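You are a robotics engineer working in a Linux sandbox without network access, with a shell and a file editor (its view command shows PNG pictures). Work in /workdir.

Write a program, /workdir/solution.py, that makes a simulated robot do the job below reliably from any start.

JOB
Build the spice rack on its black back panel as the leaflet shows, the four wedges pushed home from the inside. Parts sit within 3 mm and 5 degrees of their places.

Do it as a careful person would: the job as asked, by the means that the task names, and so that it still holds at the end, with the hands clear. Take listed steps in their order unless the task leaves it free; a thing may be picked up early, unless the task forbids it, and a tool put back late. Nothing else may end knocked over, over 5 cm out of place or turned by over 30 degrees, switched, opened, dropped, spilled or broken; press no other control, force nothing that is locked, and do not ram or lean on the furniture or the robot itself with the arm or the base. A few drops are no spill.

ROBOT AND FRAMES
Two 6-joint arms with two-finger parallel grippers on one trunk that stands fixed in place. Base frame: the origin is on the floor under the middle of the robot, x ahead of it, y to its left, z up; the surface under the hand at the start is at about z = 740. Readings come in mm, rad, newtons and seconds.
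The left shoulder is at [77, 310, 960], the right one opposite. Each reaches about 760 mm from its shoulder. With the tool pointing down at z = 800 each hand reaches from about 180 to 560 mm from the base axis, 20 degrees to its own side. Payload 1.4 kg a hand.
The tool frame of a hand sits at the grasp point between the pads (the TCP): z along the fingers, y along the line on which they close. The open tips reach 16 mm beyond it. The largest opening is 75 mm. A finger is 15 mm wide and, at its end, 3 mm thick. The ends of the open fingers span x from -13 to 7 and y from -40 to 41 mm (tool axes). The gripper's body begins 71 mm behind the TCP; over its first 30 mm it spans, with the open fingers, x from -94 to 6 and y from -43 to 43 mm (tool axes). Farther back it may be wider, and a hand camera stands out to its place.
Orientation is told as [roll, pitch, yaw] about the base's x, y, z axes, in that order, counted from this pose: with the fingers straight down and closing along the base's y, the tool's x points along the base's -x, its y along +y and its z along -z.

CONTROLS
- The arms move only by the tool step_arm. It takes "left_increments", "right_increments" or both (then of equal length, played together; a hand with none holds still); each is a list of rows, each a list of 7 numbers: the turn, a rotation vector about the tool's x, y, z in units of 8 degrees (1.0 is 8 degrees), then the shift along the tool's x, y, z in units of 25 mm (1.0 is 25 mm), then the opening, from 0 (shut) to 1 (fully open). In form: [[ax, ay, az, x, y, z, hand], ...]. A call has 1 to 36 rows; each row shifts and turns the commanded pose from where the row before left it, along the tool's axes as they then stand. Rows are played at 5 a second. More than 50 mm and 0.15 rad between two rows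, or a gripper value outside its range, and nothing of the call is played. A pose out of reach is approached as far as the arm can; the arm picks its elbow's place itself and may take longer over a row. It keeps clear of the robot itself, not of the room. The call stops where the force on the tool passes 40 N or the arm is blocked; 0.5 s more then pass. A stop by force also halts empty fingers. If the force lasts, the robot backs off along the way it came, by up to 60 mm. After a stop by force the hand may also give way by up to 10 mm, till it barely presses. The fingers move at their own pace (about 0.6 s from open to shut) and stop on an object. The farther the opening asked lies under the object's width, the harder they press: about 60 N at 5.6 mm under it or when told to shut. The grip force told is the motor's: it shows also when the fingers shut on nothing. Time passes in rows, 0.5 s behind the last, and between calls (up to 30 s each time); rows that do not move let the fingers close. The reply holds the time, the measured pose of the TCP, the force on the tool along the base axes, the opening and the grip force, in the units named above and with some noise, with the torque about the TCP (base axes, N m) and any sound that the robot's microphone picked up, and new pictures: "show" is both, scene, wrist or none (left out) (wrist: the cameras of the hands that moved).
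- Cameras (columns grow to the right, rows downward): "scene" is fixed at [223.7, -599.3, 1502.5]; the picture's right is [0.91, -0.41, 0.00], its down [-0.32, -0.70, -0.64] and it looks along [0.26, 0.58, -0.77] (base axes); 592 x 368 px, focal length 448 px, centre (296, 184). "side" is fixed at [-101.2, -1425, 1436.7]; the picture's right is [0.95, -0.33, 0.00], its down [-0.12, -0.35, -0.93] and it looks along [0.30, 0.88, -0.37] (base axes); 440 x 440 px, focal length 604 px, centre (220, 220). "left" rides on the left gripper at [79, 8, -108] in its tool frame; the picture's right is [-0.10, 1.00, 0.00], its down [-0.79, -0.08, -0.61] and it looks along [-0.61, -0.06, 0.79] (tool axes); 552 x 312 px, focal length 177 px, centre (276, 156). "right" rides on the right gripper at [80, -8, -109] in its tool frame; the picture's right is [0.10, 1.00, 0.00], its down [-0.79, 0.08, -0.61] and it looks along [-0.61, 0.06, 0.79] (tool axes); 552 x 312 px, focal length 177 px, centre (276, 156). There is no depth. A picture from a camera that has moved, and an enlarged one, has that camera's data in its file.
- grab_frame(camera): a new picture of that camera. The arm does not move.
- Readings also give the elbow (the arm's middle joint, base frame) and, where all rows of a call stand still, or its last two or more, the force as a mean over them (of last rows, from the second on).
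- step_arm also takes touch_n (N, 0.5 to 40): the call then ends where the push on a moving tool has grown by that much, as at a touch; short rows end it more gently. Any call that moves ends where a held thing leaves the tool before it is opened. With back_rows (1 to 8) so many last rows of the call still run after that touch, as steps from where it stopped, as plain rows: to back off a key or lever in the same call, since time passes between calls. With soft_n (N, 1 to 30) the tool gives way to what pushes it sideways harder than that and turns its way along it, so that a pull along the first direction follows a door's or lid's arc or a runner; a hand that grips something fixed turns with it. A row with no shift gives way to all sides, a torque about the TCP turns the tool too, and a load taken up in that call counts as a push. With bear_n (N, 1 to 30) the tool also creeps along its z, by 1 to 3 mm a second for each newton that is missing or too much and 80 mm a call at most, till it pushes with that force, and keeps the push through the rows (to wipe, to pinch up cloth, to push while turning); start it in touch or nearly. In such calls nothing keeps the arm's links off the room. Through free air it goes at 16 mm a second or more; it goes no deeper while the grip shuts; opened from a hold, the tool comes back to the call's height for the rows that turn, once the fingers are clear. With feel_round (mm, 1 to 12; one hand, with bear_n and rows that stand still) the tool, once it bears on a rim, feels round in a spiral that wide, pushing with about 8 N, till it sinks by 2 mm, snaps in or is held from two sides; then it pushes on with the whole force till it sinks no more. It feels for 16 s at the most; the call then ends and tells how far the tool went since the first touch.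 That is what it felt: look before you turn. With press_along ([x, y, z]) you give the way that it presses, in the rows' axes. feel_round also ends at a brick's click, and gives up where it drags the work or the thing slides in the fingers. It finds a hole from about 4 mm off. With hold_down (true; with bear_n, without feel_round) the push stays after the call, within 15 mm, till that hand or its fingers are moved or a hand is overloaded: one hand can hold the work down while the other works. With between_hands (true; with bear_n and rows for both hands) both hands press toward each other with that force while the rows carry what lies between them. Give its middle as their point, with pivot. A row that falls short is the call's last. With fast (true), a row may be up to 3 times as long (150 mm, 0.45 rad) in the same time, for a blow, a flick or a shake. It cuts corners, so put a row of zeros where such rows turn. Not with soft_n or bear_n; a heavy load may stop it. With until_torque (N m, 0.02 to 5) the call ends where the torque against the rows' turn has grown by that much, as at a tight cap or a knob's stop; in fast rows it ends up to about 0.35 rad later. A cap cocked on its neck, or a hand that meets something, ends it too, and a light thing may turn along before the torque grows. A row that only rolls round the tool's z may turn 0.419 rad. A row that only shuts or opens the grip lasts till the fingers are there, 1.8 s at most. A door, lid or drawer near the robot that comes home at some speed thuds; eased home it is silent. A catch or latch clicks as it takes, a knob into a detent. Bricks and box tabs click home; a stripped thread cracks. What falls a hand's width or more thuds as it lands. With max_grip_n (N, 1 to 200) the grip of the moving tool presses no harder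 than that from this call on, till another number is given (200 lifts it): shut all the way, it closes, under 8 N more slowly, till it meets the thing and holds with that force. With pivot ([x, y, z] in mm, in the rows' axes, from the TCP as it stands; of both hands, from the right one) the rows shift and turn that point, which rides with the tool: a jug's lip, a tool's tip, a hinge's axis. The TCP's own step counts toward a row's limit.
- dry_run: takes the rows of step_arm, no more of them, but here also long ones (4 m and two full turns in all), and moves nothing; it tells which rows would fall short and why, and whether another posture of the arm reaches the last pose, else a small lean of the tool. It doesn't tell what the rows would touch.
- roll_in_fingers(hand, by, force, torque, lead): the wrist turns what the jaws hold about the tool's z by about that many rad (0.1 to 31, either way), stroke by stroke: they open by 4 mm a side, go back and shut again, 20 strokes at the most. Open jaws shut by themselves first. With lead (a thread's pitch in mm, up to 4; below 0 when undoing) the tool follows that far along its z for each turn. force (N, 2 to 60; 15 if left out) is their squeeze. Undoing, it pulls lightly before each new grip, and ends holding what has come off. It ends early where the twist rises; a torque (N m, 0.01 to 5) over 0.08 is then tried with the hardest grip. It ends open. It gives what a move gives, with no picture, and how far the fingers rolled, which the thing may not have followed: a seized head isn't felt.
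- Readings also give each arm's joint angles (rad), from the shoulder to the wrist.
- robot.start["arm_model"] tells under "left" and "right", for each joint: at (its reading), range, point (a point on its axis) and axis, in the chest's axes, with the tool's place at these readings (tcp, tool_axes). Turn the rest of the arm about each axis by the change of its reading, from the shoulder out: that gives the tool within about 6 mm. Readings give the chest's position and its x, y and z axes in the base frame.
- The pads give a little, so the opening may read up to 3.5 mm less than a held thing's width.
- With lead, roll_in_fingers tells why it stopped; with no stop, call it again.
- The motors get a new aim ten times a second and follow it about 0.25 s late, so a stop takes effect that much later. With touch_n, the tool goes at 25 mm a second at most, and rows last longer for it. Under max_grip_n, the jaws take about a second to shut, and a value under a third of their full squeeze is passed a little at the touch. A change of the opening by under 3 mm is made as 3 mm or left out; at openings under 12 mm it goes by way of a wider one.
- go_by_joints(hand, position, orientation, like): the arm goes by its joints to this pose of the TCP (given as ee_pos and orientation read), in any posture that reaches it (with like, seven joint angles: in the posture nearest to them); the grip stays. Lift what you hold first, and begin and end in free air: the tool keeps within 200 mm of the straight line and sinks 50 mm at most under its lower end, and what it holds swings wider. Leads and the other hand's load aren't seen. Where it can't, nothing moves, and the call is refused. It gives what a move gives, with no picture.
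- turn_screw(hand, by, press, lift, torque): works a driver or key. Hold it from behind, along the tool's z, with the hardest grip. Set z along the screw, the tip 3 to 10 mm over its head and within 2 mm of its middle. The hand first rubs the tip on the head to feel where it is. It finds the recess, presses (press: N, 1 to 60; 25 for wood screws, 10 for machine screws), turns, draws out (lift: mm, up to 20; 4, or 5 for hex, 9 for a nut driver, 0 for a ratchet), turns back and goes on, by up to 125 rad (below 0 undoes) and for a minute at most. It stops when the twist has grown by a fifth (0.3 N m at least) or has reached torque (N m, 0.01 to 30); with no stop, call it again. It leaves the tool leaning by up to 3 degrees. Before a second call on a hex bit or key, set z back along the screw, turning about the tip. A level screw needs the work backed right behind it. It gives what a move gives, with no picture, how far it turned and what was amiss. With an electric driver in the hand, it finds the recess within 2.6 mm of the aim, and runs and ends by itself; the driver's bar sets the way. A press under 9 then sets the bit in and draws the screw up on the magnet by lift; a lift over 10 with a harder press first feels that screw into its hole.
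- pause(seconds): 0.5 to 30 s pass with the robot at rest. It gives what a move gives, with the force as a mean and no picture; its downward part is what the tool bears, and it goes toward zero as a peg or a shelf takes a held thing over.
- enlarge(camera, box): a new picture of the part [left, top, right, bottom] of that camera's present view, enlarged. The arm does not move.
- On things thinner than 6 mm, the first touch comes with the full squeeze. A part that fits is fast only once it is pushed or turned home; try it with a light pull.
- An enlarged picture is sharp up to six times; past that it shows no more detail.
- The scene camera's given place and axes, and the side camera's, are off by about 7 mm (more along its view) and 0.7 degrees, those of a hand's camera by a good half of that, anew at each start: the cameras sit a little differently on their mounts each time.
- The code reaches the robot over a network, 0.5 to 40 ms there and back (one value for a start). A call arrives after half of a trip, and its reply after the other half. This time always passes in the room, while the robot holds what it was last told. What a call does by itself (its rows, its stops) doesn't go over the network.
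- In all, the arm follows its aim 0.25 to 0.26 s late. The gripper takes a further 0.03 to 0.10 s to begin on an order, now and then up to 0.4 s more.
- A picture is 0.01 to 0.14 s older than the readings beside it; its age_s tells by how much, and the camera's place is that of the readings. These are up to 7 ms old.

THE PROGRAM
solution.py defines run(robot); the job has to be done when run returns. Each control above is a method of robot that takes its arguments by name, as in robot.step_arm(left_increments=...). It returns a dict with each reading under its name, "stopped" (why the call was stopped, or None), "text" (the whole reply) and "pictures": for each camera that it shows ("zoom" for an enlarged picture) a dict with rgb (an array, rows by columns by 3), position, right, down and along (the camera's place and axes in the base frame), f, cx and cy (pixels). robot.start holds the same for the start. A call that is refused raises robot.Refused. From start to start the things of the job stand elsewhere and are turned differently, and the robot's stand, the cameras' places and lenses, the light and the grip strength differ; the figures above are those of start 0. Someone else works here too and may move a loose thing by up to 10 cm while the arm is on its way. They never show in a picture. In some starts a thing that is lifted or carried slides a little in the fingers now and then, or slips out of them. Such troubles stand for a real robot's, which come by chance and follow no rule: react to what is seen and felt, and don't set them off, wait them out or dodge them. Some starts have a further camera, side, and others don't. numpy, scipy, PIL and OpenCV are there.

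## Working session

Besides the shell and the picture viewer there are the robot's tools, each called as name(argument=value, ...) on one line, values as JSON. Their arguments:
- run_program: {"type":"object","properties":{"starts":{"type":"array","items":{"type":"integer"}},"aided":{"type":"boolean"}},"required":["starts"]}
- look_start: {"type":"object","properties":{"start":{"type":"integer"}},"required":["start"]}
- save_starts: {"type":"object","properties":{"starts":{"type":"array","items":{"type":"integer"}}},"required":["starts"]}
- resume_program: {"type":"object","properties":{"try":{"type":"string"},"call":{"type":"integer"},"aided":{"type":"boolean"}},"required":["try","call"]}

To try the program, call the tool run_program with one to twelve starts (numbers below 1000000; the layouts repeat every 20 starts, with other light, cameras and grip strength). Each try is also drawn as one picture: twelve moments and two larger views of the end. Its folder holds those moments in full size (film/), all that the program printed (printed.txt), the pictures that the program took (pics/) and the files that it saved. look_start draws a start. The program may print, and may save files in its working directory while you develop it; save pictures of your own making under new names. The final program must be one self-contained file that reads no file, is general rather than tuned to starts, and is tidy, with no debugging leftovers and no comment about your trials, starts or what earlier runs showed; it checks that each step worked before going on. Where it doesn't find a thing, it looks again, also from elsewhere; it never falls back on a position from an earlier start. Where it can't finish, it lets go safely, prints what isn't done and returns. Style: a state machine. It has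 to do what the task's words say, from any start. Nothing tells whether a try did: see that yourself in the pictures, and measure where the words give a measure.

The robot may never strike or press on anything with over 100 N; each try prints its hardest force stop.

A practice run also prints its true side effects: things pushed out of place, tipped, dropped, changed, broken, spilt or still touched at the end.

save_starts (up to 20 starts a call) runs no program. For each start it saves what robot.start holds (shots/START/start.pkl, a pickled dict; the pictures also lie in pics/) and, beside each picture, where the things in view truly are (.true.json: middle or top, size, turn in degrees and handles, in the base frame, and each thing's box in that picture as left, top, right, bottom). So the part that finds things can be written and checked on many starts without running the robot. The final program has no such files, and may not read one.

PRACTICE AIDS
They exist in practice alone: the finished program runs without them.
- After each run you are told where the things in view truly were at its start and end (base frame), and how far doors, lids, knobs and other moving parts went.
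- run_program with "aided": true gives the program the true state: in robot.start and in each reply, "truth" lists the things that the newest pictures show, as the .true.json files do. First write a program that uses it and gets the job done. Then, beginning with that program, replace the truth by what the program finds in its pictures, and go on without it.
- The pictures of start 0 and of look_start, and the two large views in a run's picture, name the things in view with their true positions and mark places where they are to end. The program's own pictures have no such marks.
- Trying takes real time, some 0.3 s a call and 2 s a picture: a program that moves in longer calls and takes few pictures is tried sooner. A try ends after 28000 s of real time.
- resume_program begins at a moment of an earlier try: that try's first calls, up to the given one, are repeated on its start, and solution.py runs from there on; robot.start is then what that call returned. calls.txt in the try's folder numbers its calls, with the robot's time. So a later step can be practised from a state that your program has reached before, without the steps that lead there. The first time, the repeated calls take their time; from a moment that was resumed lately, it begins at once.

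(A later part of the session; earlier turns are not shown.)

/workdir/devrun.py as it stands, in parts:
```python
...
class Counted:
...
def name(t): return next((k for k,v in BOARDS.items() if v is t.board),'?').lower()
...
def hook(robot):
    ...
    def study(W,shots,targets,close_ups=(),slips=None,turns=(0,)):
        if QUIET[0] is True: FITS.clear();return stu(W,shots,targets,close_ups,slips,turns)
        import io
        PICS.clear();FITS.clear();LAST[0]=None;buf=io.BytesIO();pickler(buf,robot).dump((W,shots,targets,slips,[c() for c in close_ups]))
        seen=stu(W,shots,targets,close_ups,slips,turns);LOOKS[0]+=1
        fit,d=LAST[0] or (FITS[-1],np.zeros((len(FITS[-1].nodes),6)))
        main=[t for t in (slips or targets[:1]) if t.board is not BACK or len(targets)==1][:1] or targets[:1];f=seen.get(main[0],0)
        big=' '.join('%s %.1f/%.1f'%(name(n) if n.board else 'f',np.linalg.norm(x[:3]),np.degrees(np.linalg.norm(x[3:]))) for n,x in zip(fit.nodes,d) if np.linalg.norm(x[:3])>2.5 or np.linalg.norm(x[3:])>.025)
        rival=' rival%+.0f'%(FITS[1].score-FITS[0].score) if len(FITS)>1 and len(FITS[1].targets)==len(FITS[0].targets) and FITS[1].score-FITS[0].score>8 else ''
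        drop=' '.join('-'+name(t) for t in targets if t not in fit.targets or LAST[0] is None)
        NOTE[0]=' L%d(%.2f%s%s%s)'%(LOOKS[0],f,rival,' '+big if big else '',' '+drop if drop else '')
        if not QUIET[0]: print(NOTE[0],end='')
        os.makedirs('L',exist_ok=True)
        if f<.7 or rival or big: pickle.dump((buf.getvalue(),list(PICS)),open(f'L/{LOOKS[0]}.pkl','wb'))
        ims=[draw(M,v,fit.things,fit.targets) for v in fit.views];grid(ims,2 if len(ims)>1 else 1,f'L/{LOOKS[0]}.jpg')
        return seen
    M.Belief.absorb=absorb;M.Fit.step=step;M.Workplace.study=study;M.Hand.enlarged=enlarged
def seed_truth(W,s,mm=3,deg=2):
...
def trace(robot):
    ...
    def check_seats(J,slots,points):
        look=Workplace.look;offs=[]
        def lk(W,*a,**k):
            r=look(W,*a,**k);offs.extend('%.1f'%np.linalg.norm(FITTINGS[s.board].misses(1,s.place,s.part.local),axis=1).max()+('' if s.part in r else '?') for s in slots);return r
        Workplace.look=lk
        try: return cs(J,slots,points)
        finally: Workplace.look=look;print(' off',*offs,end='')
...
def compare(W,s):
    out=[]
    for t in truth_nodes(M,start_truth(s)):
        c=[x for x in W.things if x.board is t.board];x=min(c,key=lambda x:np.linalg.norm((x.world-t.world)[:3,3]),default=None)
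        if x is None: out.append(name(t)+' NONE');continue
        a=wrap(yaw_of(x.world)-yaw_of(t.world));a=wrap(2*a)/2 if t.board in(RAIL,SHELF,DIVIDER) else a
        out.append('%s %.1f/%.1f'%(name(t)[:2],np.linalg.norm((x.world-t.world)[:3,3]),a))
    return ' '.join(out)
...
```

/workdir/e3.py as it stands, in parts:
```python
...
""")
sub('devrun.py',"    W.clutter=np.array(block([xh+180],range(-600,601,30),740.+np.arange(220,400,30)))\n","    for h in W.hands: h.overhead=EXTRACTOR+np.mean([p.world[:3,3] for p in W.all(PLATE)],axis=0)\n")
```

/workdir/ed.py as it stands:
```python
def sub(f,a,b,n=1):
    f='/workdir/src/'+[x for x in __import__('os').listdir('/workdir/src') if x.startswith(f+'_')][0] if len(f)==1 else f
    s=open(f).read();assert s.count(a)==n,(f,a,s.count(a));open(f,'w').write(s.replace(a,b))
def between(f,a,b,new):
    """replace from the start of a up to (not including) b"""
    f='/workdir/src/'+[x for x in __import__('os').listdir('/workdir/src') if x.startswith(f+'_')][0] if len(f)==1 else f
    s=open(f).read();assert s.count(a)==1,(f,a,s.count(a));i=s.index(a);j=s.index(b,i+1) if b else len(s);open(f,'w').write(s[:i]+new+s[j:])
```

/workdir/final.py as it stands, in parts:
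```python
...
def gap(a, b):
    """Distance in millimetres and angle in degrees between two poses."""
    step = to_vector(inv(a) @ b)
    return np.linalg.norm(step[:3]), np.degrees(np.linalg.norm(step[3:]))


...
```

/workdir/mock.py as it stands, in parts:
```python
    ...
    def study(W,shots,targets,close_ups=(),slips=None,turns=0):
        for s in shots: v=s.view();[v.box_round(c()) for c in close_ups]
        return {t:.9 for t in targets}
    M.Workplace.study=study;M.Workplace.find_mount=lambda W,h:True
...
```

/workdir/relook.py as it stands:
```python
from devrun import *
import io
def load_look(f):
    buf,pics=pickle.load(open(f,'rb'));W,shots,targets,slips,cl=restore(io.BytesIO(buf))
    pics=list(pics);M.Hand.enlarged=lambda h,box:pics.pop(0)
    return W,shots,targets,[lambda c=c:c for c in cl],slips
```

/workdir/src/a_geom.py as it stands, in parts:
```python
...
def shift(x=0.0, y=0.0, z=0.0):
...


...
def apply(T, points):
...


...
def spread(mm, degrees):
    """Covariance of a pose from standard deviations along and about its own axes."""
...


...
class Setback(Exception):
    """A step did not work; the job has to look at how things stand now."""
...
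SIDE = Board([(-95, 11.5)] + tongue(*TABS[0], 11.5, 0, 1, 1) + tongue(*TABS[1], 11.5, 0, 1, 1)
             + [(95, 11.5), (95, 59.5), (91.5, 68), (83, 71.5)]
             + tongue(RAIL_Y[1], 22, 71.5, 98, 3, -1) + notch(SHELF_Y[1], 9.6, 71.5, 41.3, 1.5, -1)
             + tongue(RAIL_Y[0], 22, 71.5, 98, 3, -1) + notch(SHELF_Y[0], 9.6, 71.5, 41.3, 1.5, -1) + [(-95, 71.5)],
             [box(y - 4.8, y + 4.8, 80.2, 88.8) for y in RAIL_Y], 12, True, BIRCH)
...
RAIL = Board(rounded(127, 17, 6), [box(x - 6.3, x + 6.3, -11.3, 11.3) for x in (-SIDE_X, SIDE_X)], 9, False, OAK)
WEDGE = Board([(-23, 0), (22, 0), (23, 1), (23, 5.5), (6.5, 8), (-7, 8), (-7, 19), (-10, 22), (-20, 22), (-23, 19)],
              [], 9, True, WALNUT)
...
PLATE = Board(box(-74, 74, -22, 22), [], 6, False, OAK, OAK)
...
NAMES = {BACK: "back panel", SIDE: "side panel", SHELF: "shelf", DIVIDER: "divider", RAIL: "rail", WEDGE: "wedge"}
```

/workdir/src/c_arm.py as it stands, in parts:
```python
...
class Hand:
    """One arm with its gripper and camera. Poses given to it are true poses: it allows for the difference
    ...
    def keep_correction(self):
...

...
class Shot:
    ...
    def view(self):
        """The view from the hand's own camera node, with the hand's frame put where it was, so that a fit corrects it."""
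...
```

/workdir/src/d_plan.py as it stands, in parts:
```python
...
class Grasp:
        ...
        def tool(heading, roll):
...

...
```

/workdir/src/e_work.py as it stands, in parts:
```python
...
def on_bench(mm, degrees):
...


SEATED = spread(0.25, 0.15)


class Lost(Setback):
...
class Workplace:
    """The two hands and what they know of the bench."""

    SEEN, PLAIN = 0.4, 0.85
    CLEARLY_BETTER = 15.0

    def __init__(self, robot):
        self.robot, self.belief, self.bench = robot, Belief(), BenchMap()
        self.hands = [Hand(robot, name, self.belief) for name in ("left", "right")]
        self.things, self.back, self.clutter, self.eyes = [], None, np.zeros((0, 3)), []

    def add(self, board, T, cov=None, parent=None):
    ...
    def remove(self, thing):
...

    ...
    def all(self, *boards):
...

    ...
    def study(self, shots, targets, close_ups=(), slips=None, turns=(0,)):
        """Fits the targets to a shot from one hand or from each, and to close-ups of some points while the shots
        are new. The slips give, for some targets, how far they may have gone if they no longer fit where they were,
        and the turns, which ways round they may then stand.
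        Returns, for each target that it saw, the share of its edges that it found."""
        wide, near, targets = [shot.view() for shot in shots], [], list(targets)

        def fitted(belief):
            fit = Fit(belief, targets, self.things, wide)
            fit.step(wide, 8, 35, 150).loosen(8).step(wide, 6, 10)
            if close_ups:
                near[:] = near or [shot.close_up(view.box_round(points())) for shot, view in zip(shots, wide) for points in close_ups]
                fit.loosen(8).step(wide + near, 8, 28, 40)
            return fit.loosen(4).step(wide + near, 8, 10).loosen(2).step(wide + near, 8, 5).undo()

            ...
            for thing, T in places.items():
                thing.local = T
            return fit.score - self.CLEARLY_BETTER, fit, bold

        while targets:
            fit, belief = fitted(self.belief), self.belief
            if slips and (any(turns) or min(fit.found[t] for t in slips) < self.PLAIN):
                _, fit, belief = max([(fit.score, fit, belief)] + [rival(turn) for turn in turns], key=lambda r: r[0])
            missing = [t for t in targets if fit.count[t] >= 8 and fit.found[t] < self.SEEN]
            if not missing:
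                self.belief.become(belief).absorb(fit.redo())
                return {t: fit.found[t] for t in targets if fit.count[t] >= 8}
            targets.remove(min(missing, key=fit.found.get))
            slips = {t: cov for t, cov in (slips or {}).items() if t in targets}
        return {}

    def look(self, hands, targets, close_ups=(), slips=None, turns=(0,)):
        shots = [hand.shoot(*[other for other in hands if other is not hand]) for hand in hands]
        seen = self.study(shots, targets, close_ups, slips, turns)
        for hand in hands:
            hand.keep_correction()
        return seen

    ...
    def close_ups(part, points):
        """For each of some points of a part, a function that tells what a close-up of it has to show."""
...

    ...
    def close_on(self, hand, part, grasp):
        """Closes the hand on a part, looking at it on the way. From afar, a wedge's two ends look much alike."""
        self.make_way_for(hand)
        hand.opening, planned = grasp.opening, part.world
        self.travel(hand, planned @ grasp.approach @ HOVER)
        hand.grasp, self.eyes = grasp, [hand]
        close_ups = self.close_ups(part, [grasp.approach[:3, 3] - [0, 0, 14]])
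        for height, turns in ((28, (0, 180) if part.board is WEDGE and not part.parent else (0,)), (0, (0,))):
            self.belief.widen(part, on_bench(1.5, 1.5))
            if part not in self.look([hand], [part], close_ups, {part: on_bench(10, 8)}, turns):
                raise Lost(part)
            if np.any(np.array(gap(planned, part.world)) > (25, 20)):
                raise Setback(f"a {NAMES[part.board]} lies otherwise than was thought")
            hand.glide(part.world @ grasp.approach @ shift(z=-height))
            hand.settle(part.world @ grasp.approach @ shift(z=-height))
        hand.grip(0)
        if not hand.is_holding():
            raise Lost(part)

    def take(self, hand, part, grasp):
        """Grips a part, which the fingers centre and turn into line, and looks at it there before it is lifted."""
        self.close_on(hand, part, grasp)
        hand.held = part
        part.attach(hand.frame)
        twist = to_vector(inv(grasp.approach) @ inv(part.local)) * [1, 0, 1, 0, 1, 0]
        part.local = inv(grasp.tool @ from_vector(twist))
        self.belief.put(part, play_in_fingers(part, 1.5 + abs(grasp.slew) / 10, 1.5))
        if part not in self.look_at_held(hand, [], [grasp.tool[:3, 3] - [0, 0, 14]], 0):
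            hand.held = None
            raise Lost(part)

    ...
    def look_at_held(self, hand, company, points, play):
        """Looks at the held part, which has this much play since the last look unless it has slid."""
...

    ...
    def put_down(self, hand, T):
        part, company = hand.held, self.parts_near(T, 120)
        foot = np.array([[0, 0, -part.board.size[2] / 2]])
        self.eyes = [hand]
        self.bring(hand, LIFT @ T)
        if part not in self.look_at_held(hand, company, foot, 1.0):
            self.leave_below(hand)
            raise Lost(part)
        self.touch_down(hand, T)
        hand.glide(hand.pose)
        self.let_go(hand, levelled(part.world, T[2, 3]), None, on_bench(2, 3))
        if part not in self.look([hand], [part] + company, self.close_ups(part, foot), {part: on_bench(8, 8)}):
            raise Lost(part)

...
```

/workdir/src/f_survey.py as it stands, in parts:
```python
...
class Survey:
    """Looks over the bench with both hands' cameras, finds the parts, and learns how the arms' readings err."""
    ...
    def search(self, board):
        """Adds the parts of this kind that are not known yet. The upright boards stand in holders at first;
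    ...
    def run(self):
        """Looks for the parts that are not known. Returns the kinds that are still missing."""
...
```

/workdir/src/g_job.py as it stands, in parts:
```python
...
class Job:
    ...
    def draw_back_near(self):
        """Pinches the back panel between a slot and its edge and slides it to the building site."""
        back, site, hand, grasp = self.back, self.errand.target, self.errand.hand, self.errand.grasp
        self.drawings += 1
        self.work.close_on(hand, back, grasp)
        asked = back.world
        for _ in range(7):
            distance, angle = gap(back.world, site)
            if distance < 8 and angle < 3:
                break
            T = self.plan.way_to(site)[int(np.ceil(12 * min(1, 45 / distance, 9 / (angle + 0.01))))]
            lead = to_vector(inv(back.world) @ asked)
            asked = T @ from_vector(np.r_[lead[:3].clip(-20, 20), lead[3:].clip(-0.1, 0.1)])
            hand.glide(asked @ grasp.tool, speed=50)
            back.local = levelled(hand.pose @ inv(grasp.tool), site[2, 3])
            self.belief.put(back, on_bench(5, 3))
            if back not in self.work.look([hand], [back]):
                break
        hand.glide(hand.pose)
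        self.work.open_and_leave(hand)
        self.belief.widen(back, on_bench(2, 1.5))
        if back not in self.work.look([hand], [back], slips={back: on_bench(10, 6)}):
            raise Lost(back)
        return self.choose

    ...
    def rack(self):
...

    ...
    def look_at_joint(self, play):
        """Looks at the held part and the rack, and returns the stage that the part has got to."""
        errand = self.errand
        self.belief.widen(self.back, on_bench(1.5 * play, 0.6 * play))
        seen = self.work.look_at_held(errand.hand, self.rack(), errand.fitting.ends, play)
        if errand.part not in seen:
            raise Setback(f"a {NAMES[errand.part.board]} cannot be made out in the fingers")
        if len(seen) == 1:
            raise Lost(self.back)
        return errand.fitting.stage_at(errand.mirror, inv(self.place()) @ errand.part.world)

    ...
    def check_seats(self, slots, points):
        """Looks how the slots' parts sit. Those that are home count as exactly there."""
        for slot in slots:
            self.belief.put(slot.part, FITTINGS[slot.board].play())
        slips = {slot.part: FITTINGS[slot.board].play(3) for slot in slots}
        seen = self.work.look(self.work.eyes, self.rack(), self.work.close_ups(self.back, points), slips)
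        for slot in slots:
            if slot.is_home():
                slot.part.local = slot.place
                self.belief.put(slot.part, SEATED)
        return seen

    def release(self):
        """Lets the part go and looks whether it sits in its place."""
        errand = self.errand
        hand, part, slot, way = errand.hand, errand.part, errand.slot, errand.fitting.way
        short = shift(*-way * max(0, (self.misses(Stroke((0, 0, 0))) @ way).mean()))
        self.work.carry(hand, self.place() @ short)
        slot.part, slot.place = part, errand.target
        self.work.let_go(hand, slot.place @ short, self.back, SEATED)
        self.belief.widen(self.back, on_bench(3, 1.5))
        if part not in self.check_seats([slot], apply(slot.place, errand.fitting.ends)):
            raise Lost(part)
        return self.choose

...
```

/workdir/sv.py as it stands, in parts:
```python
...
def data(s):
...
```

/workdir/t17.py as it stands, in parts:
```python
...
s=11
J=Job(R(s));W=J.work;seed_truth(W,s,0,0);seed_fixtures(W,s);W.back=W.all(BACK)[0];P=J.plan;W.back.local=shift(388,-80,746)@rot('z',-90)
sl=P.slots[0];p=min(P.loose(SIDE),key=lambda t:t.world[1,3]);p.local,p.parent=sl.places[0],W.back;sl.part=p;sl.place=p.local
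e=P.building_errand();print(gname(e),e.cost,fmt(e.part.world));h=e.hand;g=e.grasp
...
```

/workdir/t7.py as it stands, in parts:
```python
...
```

```bash
cd /workdir; export OMP_NUM_THREADS=1 OPENBLAS_NUM_THREADS=1; sleep 10; cat v/m0.txt v/m1.txt | tr -d '\0' | grep -a -v built; sed -i 's/p=min(P.loose(SIDE)/p=max(P.loose(SIDE)/' t17.py; python3 t17.py
```

```text
0 103s Lra>(396,340,180)4t8 Rra>(440,-396,180)5t8 Rba>(414,-28,-89)2t10 Lsi1t8 Lsi3t24 Rsh1t8 Rsh1t8 Ldi1t8 Rra1t8 Lra2t16 Rwe>(360,-280,89)4t8 Rwe1t4 Lwe>(360,280,-90)6t24 Lwe1t8 Lwe>(288,-200,119)6t32 Rwe2t8 Rwe>(276,200,89)9t44 Lwe2t12
3 69s Rba>(414,-28,-89)2t10 Lsi1t8 Lsi3t24 Rsh1t8 Rsh1t8 Ldi1t8 Rra1t8 Rra1t8 Lwe2t0 Rwe>(360,-360,-90)4t8 Rwe1t4 Rwe>(520,-368,-90)5t16 Rwe2t8 Lwe>(440,340,180)6t24 Lwe2t12
5 69s Lra>(440,340,180)4t8 Rra>(440,-392,180)4t8 Rba>(414,-28,89)2t10 Lsi>(272,-40,-90)4t8 Rsi1t8 Lsi>(320,192,-120)5t8 Lsi1t8 Rsh1t8 Rsh2t16 Ldi1t16 Rra1t8 Lra1t16 Rwe1t8 Lwe>(276,-280,-90)8t38 Rwe1t8 Lwe>(360,200,-90)9t38s-16 Lwe2t4 Rwe>(276,280,89)13t44s-48 Lwe2t8
8 96s Rra>(340,240,-120)6t32 Rra>(336,-296,119)5t16 Rba>(414,-28,-89)2t10 Lsi1t8 Lsi3t24 Rsh1t8 Rsh1t8 Ldi1t8 Rra1t8 NOWATCH Lra2t16 NOWATCH Rwe1t8 Lwe1t8 Rwe>(360,-280,89)5t8 Rwe2t8 Lwe>(360,200,-149)11t0 Lwe2t12
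9 90s Rra>(440,-400,180)5t8 Lra>(276,236,-90)5t16 Rba>(414,-28,-89)2t10 Lsi1t8 Lsi3t24 Rsh1t8 Rsh1t8 Ldi1t8 Rra1t8 NOWATCH Lra2t16 NOWATCH Rwe1t8 Lwe1t8 Lwe>(276,-280,-90)7t38 Rwe2t8 Rwe>(360,164,-149)9t32s32 Lwe2t12
10 75s Rra>(360,-408,180)18t0 Lsi1t8 Lsi2t16 Rsh1t8 Rsh1t8 Ldi1t8 Rra1t0 Lra>(256,204,-105)14t0 Rra2t8 Rwe1t8 Rwe1t8 Lwe4t16 Lwe>(360,340,180)10t0 Lwe1t8
14 65s Rra>(452,-388,0)4t8 Rba>(414,-28,-89)2t10 Lsi1t8 Lsi3t24 Rsh1t8 Rsh1t8 Ldi1t8 Rra1t8 Rra2t8 Lwe1t8 Rwe>(360,-360,-90)4t8 Rwe1t4 Lwe6t16 Lwe>(280,144,-120)12t16 Rwe2t12
11 73s Lra>(440,344,180)5t8 Rra>(272,204,-90)5t16 Rba>(388,-80,-89)2t10 Lsi1t8 Rsi5t32 Rsh1t8 Rsh1t8 Ldi1t16 Lra1t8 Rra1t16 Rwe1t8 Lwe2t4 Lwe>(284,120,-90)4t8 Rwe1t8 Rwe>(360,120,-149)7t24 Lwe3t16
17 36s Rba>(414,-28,-89)2t10 Lsi1t8 Lsi3t24 Rsh1t8 Rsh1t8 Ldi1t8 Rra1t8 Lra2t24 Lwe1t8 Rwe1t4 Rwe2t8 Lwe2t12
right side u-20 turn0 tilt32 4.5634513173589415 (500.0 105.0 795.0 | 0.0 0.0 0.0)
(array([[0.84, 1.17, 0.75, 0.82, 1.97, 0.76],
       [0.88, 1.01, 0.86, 0.88, 1.99, 0.81],
       [0.84, 1.15, 0.64, 0.94, 1.97, 0.76]]), array([0.36, 0.47, 0.25])) [np.float64(9.517177714920876), 15.0, 15.0] [np.float64(3.999999999999986), np.float64(7.499999999999986), np.float64(6.499999999999986)]
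(array([[ 0.45,  0.23,  2.47, -0.06,  1.8 ,  0.39],
       [ 0.5 , -0.02,  2.48,  0.18,  1.82,  0.44],
       [ 0.45,  0.11,  2.41,  0.11,  1.8 ,  0.39]]), array([0.52, 0.43, 0.59])) [15.0, 15.0, 15.0] [np.float64(4.0), np.float64(7.5), np.float64(6.5)]
```

```bash
cd /workdir; export OMP_NUM_THREADS=1 OPENBLAS_NUM_THREADS=1; cat > t18.py <<'E'
from relook import *
k=int(sys.argv[1]);fs=sorted(glob.glob('runs/032_start*/L/*.pkl'),key=lambda f:tuple(map(int,re.findall(r'\d+',f))))[k::2]
for f in fs:
    s,n=re.search(r'start(\d+)/L/(\d+)',f).groups();old=re.search(r' L%s\(([^)]*)\)'%n,open(f'runs/032_start{s}/log.txt').read())
    W,shots,targets,cl,slips=load_look(f);main=list(slips or targets)[0];T0=main.world
    turns=(0,180) if main.board is WEDGE and main.parent is None and len(targets)==1 else (0,)
    try: seen=W.study(shots,targets,cl,slips,turns)
    except IndexError: continue
    print(s,n,name(main),'held' if main.parent and not main.parent.board else '-','%.2f'%seen.get(main,0),'moved %.0f/%.0f'%gap(T0,main.world),'drop',[name(t) for t in targets if t not in seen],'| old',old and old.group(1),flush=True)
E
(timeout 560 python3 t18.py 0 > v/r0.txt 2>&1 &) ; timeout 560 python3 t18.py 1 > v/r1.txt 2>&1; cat v/r0.txt v/r1.txt | wc -l; cat v/r0.txt v/r1.txt | awk '$5<0.6 || /\/1[0-9][0-9] drop/' | sort -k1,1n -k2,2n | cut -c1-170
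```

```text
364
60 2 rail - 0.57 moved 1/0 drop [] | old 0.63
60 6 rail - 0.00 moved 0/0 drop ['rail'] | old 0.72 rival+102 rail 20.7/0.2
60 7 rail held 0.00 moved 1/0 drop ['rail', 'wedge'] | old 0.53
60 8 rail - 0.00 moved 0/0 drop ['rail', 'wedge'] | old 0.67
60 62 rail held 0.00 moved 1/0 drop ['rail'] | old 0.00 rival+13 -rail
60 63 rail held 0.00 moved 0/0 drop ['rail'] | old 0.53 wedge 1.5/2.8
60 64 rail - 0.00 moved 0/0 drop ['rail', 'wedge'] | old 0.68
60 75 rail - 0.00 moved 0/0 drop ['rail'] | old 0.78 rail 3.2/0.2
60 77 rail held 0.00 moved 1/0 drop ['rail'] | old 0.47 rival+15 rail 9.3/0.8
60 78 rail held 0.00 moved 2/0 drop ['rail', 'side'] | old 0.48
60 79 rail held 0.00 moved 1/0 drop ['rail'] | old 0.42
60 80 rail held 0.40 moved 11/0 drop [] | old None
60 81 rail held 0.48 moved 6/0 drop [] | old None
60 82 rail held 0.46 moved 3/2 drop [] | old None
60 83 rail held 0.00 moved 1/0 drop ['rail'] | old 0.46 rival+11
60 86 rail held 0.43 moved 1/0 drop ['side'] | old 0.64
60 87 rail held 0.43 moved 0/0 drop ['side'] | old 0.68
60 88 rail held 0.43 moved 1/0 drop ['side'] | old 0.68
60 89 rail held 0.42 moved 2/1 drop ['side'] | old None
60 90 rail held 0.48 moved 10/1 drop ['side'] | old None
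60 107 wedge held 0.00 moved 0/0 drop ['wedge'] | old 0.00
61 5 rail - 0.00 moved 0/0 drop ['rail'] | old 0.83 rival+179 rail 12.8/0.9
61 7 rail held 0.00 moved 2/0 drop ['rail'] | old 0.47
61 8 rail - 0.00 moved 0/0 drop ['rail'] | old 0.65 f 3.0/0.2
61 73 rail - 0.00 moved 0/0 drop ['rail'] | old 0.70
61 74 rail held 0.00 moved 1/0 drop ['rail'] | old 0.00 -rail
61 75 rail held 0.00 moved 1/0 drop ['rail'] | old 0.48
61 76 rail - 0.00 moved 0/0 drop ['rail'] | old 0.63
61 79 rail held 0.00 moved 1/0 drop ['rail'] | old 0.00 -rail
61 80 rail held 0.00 moved 1/0 drop ['rail'] | old 0.53
61 81 rail - 0.00 moved 0/0 drop ['rail'] | old 0.68
61 84 rail held 0.00 moved 1/0 drop ['rail'] | old 0.00 -rail -shelf
61 85 rail held 0.00 moved 1/0 drop ['rail'] | old 0.49 -back
61 86 rail - 0.00 moved 0/0 drop ['rail'] | old 0.00 -rail -back
61 87 rail - 0.00 moved 0/0 drop ['rail'] | old 0.00 -rail
61 89 rail - 0.50 moved 2/2 drop [] | old 0.43 rail 2.0/1.9
63 78 wedge - 1.00 moved 1/178 drop [] | old 0.69 wedge 5.8/2.2
63 79 wedge - 1.00 moved 7/180 drop [] | old 0.65
63 80 wedge held 0.41 moved 2/1 drop [] | old 0.50 wedge 6.7/1.3 -shelf
63 81 wedge held 0.00 moved 1/0 drop ['wedge'] | old 0.00 rival+13 -wedge
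63 84 wedge - 1.00 moved 16/178 drop [] | old 0.44 rival+15
63 85 wedge - 1.00 moved 17/179 drop [] | old 0.55 rival+16 wedge 8.8/0.6
63 87 wedge held 0.54 moved 4/3 drop [] | old 0.54 rival+11 wedge 0.9/3.1 f 2.5/0.3 -shelf
63 98 wedge held 0.00 moved 1/1 drop ['wedge'] | old 0.00 -side
63 104 wedge - 1.00 moved 1/180 drop [] | old 0.59
63 105 wedge - 1.00 moved 2/180 drop [] | old 0.55
63 112 wedge held 0.51 moved 1/0 drop ['back'] | old 0.70 back 3.0/0.3
63 113 wedge held 0.45 moved 2/0 drop ['back'] | old 0.68
64 5 rail - 0.51 moved 33/1 drop [] | old 0.49 rival+140 rail 33.2/1.0
64 6 rail - 0.57 moved 1/0 drop [] | old 0.56
64 7 rail held 0.00 moved 6/0 drop ['rail'] | old 0.00 f 4.9/0.2 -rail
64 8 rail - 0.00 moved 0/0 drop ['rail'] | old 0.55
64 11 wedge held 0.00 moved 1/0 drop ['wedge'] | old 0.00
64 81 rail held 0.44 moved 1/0 drop [] | old 0.41
64 82 rail held 0.54 moved 2/0 drop [] | old None
64 83 rail held 0.55 moved 1/0 drop [] | old 0.44
64 84 rail held 0.00 moved 2/0 drop ['rail'] | old 0.41 rival+118 rail 9.2/3.6
64 85 rail held 0.00 moved 3/0 drop ['rail'] | old 0.43 rival+202 rail 6.3/4.9
65 62 divider held 0.56 moved 2/0 drop [] | old 0.48
65 114 wedge held 0.00 moved 5/2 drop ['wedge'] | old 0.00 wedge 2.7/1.6
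66 101 wedge held 0.00 moved 2/0 drop ['wedge', 'side'] | old 0.00
67 110 wedge held 0.00 moved 2/0 drop ['wedge'] | old 0.00
67 123 wedge held 0.00 moved 1/0 drop ['wedge'] | old 0.00 -back
68 96 wedge held 0.00 moved 1/0 drop ['wedge'] | old 0.00
```

```bash
cd /workdir; export OMP_NUM_THREADS=1 OPENBLAS_NUM_THREADS=1; cat > e6.py <<'E'
from ed import *
sub('e',"""        Returns, for each target that it saw, the share of its edges that it found.\"\"\"
        wide, near, targets = [shot.view() for shot in shots], [], list(targets)
""","""        Returns, for each target, whether it is seen, missing or hidden.\"\"\"
        wide, near, targets = [shot.view() for shot in shots], [], list(targets)
        verdicts = dict.fromkeys(targets, MISSING)
""")
sub('e',"""                return {t: fit.found[t] for t in targets if fit.count[t] >= 8}
""","""                verdicts.update({t: SEEN if fit.count[t] >= 8 else HIDDEN for t in targets})
                break
""")
sub('e',"""        return {}
""","""        return verdicts
""")
sub('e',"fit.found[t] < self.SEEN]","fit.found[t] < self.FAINT]")
sub('e',"SEEN, PLAIN = 0.4, 0.85","FAINT, PLAIN = 0.4, 0.85")
sub('e',"SEATED = spread(0.25, 0.15)\n","SEATED = spread(0.25, 0.15)\nSEEN, MISSING, HIDDEN = \"seen\", \"missing\", \"hidden\"\n")
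sub('e',"""        seen = self.study(shots, targets, close_ups, slips, turns)
        for hand in hands:
            hand.keep_correction()
        return seen""","""        verdicts = self.study(shots, targets, close_ups, slips, turns)
        for hand in hands:
            hand.keep_correction()
        return verdicts""")
sub('e',"if part not in self.look([hand], [part], close_ups, {part: on_bench(10, 8)}, turns):","if self.look([hand], [part], close_ups, {part: on_bench(10, 8)}, turns)[part] != SEEN:")
sub('e',"if part not in self.look_at_held(hand, [], [grasp.tool[:3, 3] - [0, 0, 14]], 0):","if self.look_at_held(hand, [], [grasp.tool[:3, 3] - [0, 0, 14]], 0)[part] == MISSING:")
sub('e',"if part not in self.look_at_held(hand, company, foot, 1.0):","if self.look_at_held(hand, company, foot, 1.0)[part] == MISSING:")
sub('e',"if part not in self.look([hand], [part] + company, self.close_ups(part, foot), {part: on_bench(8, 8)}):","if self.look([hand], [part] + company, self.close_ups(part, foot), {part: on_bench(8, 8)})[part] != SEEN:")
sub('g',"if back not in self.work.look([hand], [back]):","if self.work.look([hand], [back])[back] != SEEN:")
sub('g',"if back not in self.work.look([hand], [back], slips={back: on_bench(10, 6)}):","if self.work.look([hand], [back], slips={back: on_bench(10, 6)})[back] != SEEN:")
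sub('g',"""        seen = self.work.look_at_held(errand.hand, self.rack(), errand.fitting.ends, play)
        if errand.part not in seen:
            raise Setback(f"a {NAMES[errand.part.board]} cannot be made out in the fingers")
        if len(seen) == 1:
""","""        verdicts = self.work.look_at_held(errand.hand, self.rack(), errand.fitting.ends, play)
        if verdicts.pop(errand.part) != SEEN:
            raise Setback(f"a {NAMES[errand.part.board]} cannot be made out in the fingers")
        if SEEN not in verdicts.values():
""")
sub('g',"        seen = self.work.look(self.work.eyes, self.rack()","        verdicts = self.work.look(self.work.eyes, self.rack()")
sub('g',"        return seen\n","        return verdicts\n")
sub('g',"if part not in self.check_seats([slot], apply(slot.place, errand.fitting.ends)):","if self.check_seats([slot], apply(slot.place, errand.fitting.ends))[part] == MISSING:")
sub('devrun.py',"f=seen.get(main[0],0)","f=fit.found.get(main[0],0) if seen[main[0]]==SEEN else -(seen[main[0]]==HIDDEN)")
sub('devrun.py',"+('' if s.part in r else '?')","+{SEEN:'',HIDDEN:'?',MISSING:'!'}[r[s.part]]")
sub('devrun.py',"if f<.7 or rival or big:","if 0<=f<.7 or rival or big:")
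sub('mock.py',"return {t:.9 for t in targets}","return {t:SEEN for t in targets}")
E
python3 e6.py; grep -n "in seen\|not in self.look\|not in self.work.look" src/*; python3 mock.py 17
```

```text
The spice rack is built.
17 32s Rba>(414,-28,-89)2t10 Lsi1t8 Lsi3t24 Rsh1t8 Rsh1t8 Ldi1t8 Rra1t8 Lra2t24 Lwe1t8 Rwe1t4 Rwe2t8 Lwe2t12
```

```bash
cd /workdir; export OMP_NUM_THREADS=1 OPENBLAS_NUM_THREADS=1; cat > t19.py <<'E'
from sv import *
for s in map(int,sys.argv[1:]):
    W,shots,ok=data(s);t=time.time();S=Survey(W,shots);print(S.run(),'%.0fs'%(time.time()-t),compare(W,s),len(W.clutter),W.hands[0].overhead[0,0]);t=time.time()
    r=W.all(RAIL)[0];r.local=r.local@shift(60);w=W.all(WEDGE)[0];w.local=w.local@shift(20,30);W.remove(W.all(SIDE)[0])
    S=Survey(W,shots);print(S.run(),'%.0fs'%(time.time()-t),compare(W,s),len(W.all(PLATE)))
E
ls -d runs/022*; (python3 t19.py 12 > v/m0.txt 2>&1 &); python3 t19.py 3; sleep 5; cat v/m0.txt
```

```text
runs/022_start21
runs/022_start22
runs/022_start24
runs/022_start25
runs/022_start30
runs/022_start38
Traceback (most recent call last):
  File "/workdir/t19.py", line 3, in <module>
    W,shots,ok=data(s);t=time.time();S=Survey(W,shots);print(S.run(),'%.0fs'%(time.time()-t),compare(W,s),len(W.clutter),W.hands[0].overhead[0,0]);t=time.time()
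               ~~~~^^^
  File "/workdir/sv.py", line 11, in data
    R=Replay(s);W=Workplace(R);ok=[W.find_mount(h) for h in W.hands];shots=[]
  File "/workdir/sv.py", line 7, in __init__
    r.d=glob.glob(f'/workdir/runs/022_start{s}')[0];r.S=pickle.load(open(r.d+'/S.pkl','rb'));r.start=r.S['start'];r.q=sorted(glob.glob(r.d+'/pics/00[1-4]*.png'))
        ~~~~~~~~~~~~~~~~~~~~~~~~~~~~~~~~~~~~~~~~^^^
IndexError: list index out of rangeTraceback (most recent call last):
  File "/workdir/t19.py", line 3, in <module>
    W,shots,ok=data(s);t=time.time();S=Survey(W,shots);print(S.run(),'%.0fs'%(time.time()-t),compare(W,s),len(W.clutter),W.hands[0].overhead[0,0]);t=time.time()
               ~~~~^^^
  File "/workdir/sv.py", line 11, in data
    R=Replay(s);W=Workplace(R);ok=[W.find_mount(h) for h in W.hands];shots=[]
  File "/workdir/sv.py", line 7, in __init__
    r.d=glob.glob(f'/workdir/runs/022_start{s}')[0];r.S=pickle.load(open(r.d+'/S.pkl','rb'));r.start=r.S['start'];r.q=sorted(glob.glob(r.d+'/pics/00[1-4]*.png'))
        ~~~~~~~~~~~~~~~~~~~~~~~~~~~~~~~~~~~~~~~~^^^
IndexError: list index out of range
```

```bash
cd /workdir; ls; wc -l src/*
```

```text
__pycache__
build.py
dev.py
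devrun.py
e1.py
e2.py
e3.py
e4.py
e5.py
e6.py
ed.py
exp1.py
exp2.py
exp3.py
final.py
fing.py
fing2.py
geo.py
job0.py
kcal.pkl
kcal.py
kcal2.py
kin.py
lay.py
lib0.py
mock.py
pics
plan_all.py
rect.py
relook.py
runs
sheet.py
shots
show.py
solution.py
src
src_030
src_031
src_032
start0
sv.py
t1.py
t10.py
t11.py
t12.py
t13.py
t14.py
t15.py
t16.py
t17.py
t18.py
t19.py
t2.py
t3.py
t4.py
t5.py
t6.py
t7.py
t8.py
t9.py
v
whole.py
   216 src/a_geom.py
   313 src/b_fit.py
   363 src/c_arm.py
   236 src/d_plan.py
   268 src/e_work.py
   252 src/f_survey.py
   599 src/g_job.py
  2247 total
```

```bash
cd /workdir; export OMP_NUM_THREADS=1 OPENBLAS_NUM_THREADS=1; (timeout 500 python3 t19.py 21 2>&1 | tail -30) ; (timeout 500 python3 t19.py 30 2>&1 | tail -30)
```

```text
Traceback (most recent call last):
  File "/workdir/t19.py", line 3, in <module>
    W,shots,ok=data(s);t=time.time();S=Survey(W,shots);print(S.run(),'%.0fs'%(time.time()-t),compare(W,s),len(W.clutter),W.hands[0].overhead[0,0]);t=time.time()
               ~~~~^^^
  File "/workdir/sv.py", line 13, in data
    h=W.hands[n=='right'];h.q=q;h.read=camT(P[0])@inv(h.told_mount);shots.append(Shot(h,P[0]))
                                                                                 ~~~~^^^^^^^^
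TypeError: Shot.__init__() missing 1 required positional argument: 'screens'
Traceback (most recent call last):
  File "/workdir/t19.py", line 3, in <module>
    W,shots,ok=data(s);t=time.time();S=Survey(W,shots);print(S.run(),'%.0fs'%(time.time()-t),compare(W,s),len(W.clutter),W.hands[0].overhead[0,0]);t=time.time()
               ~~~~^^^
  File "/workdir/sv.py", line 13, in data
    h=W.hands[n=='right'];h.q=q;h.read=camT(P[0])@inv(h.told_mount);shots.append(Shot(h,P[0]))
                                                                                 ~~~~^^^^^^^^
TypeError: Shot.__init__() missing 1 required positional argument: 'screens'
```

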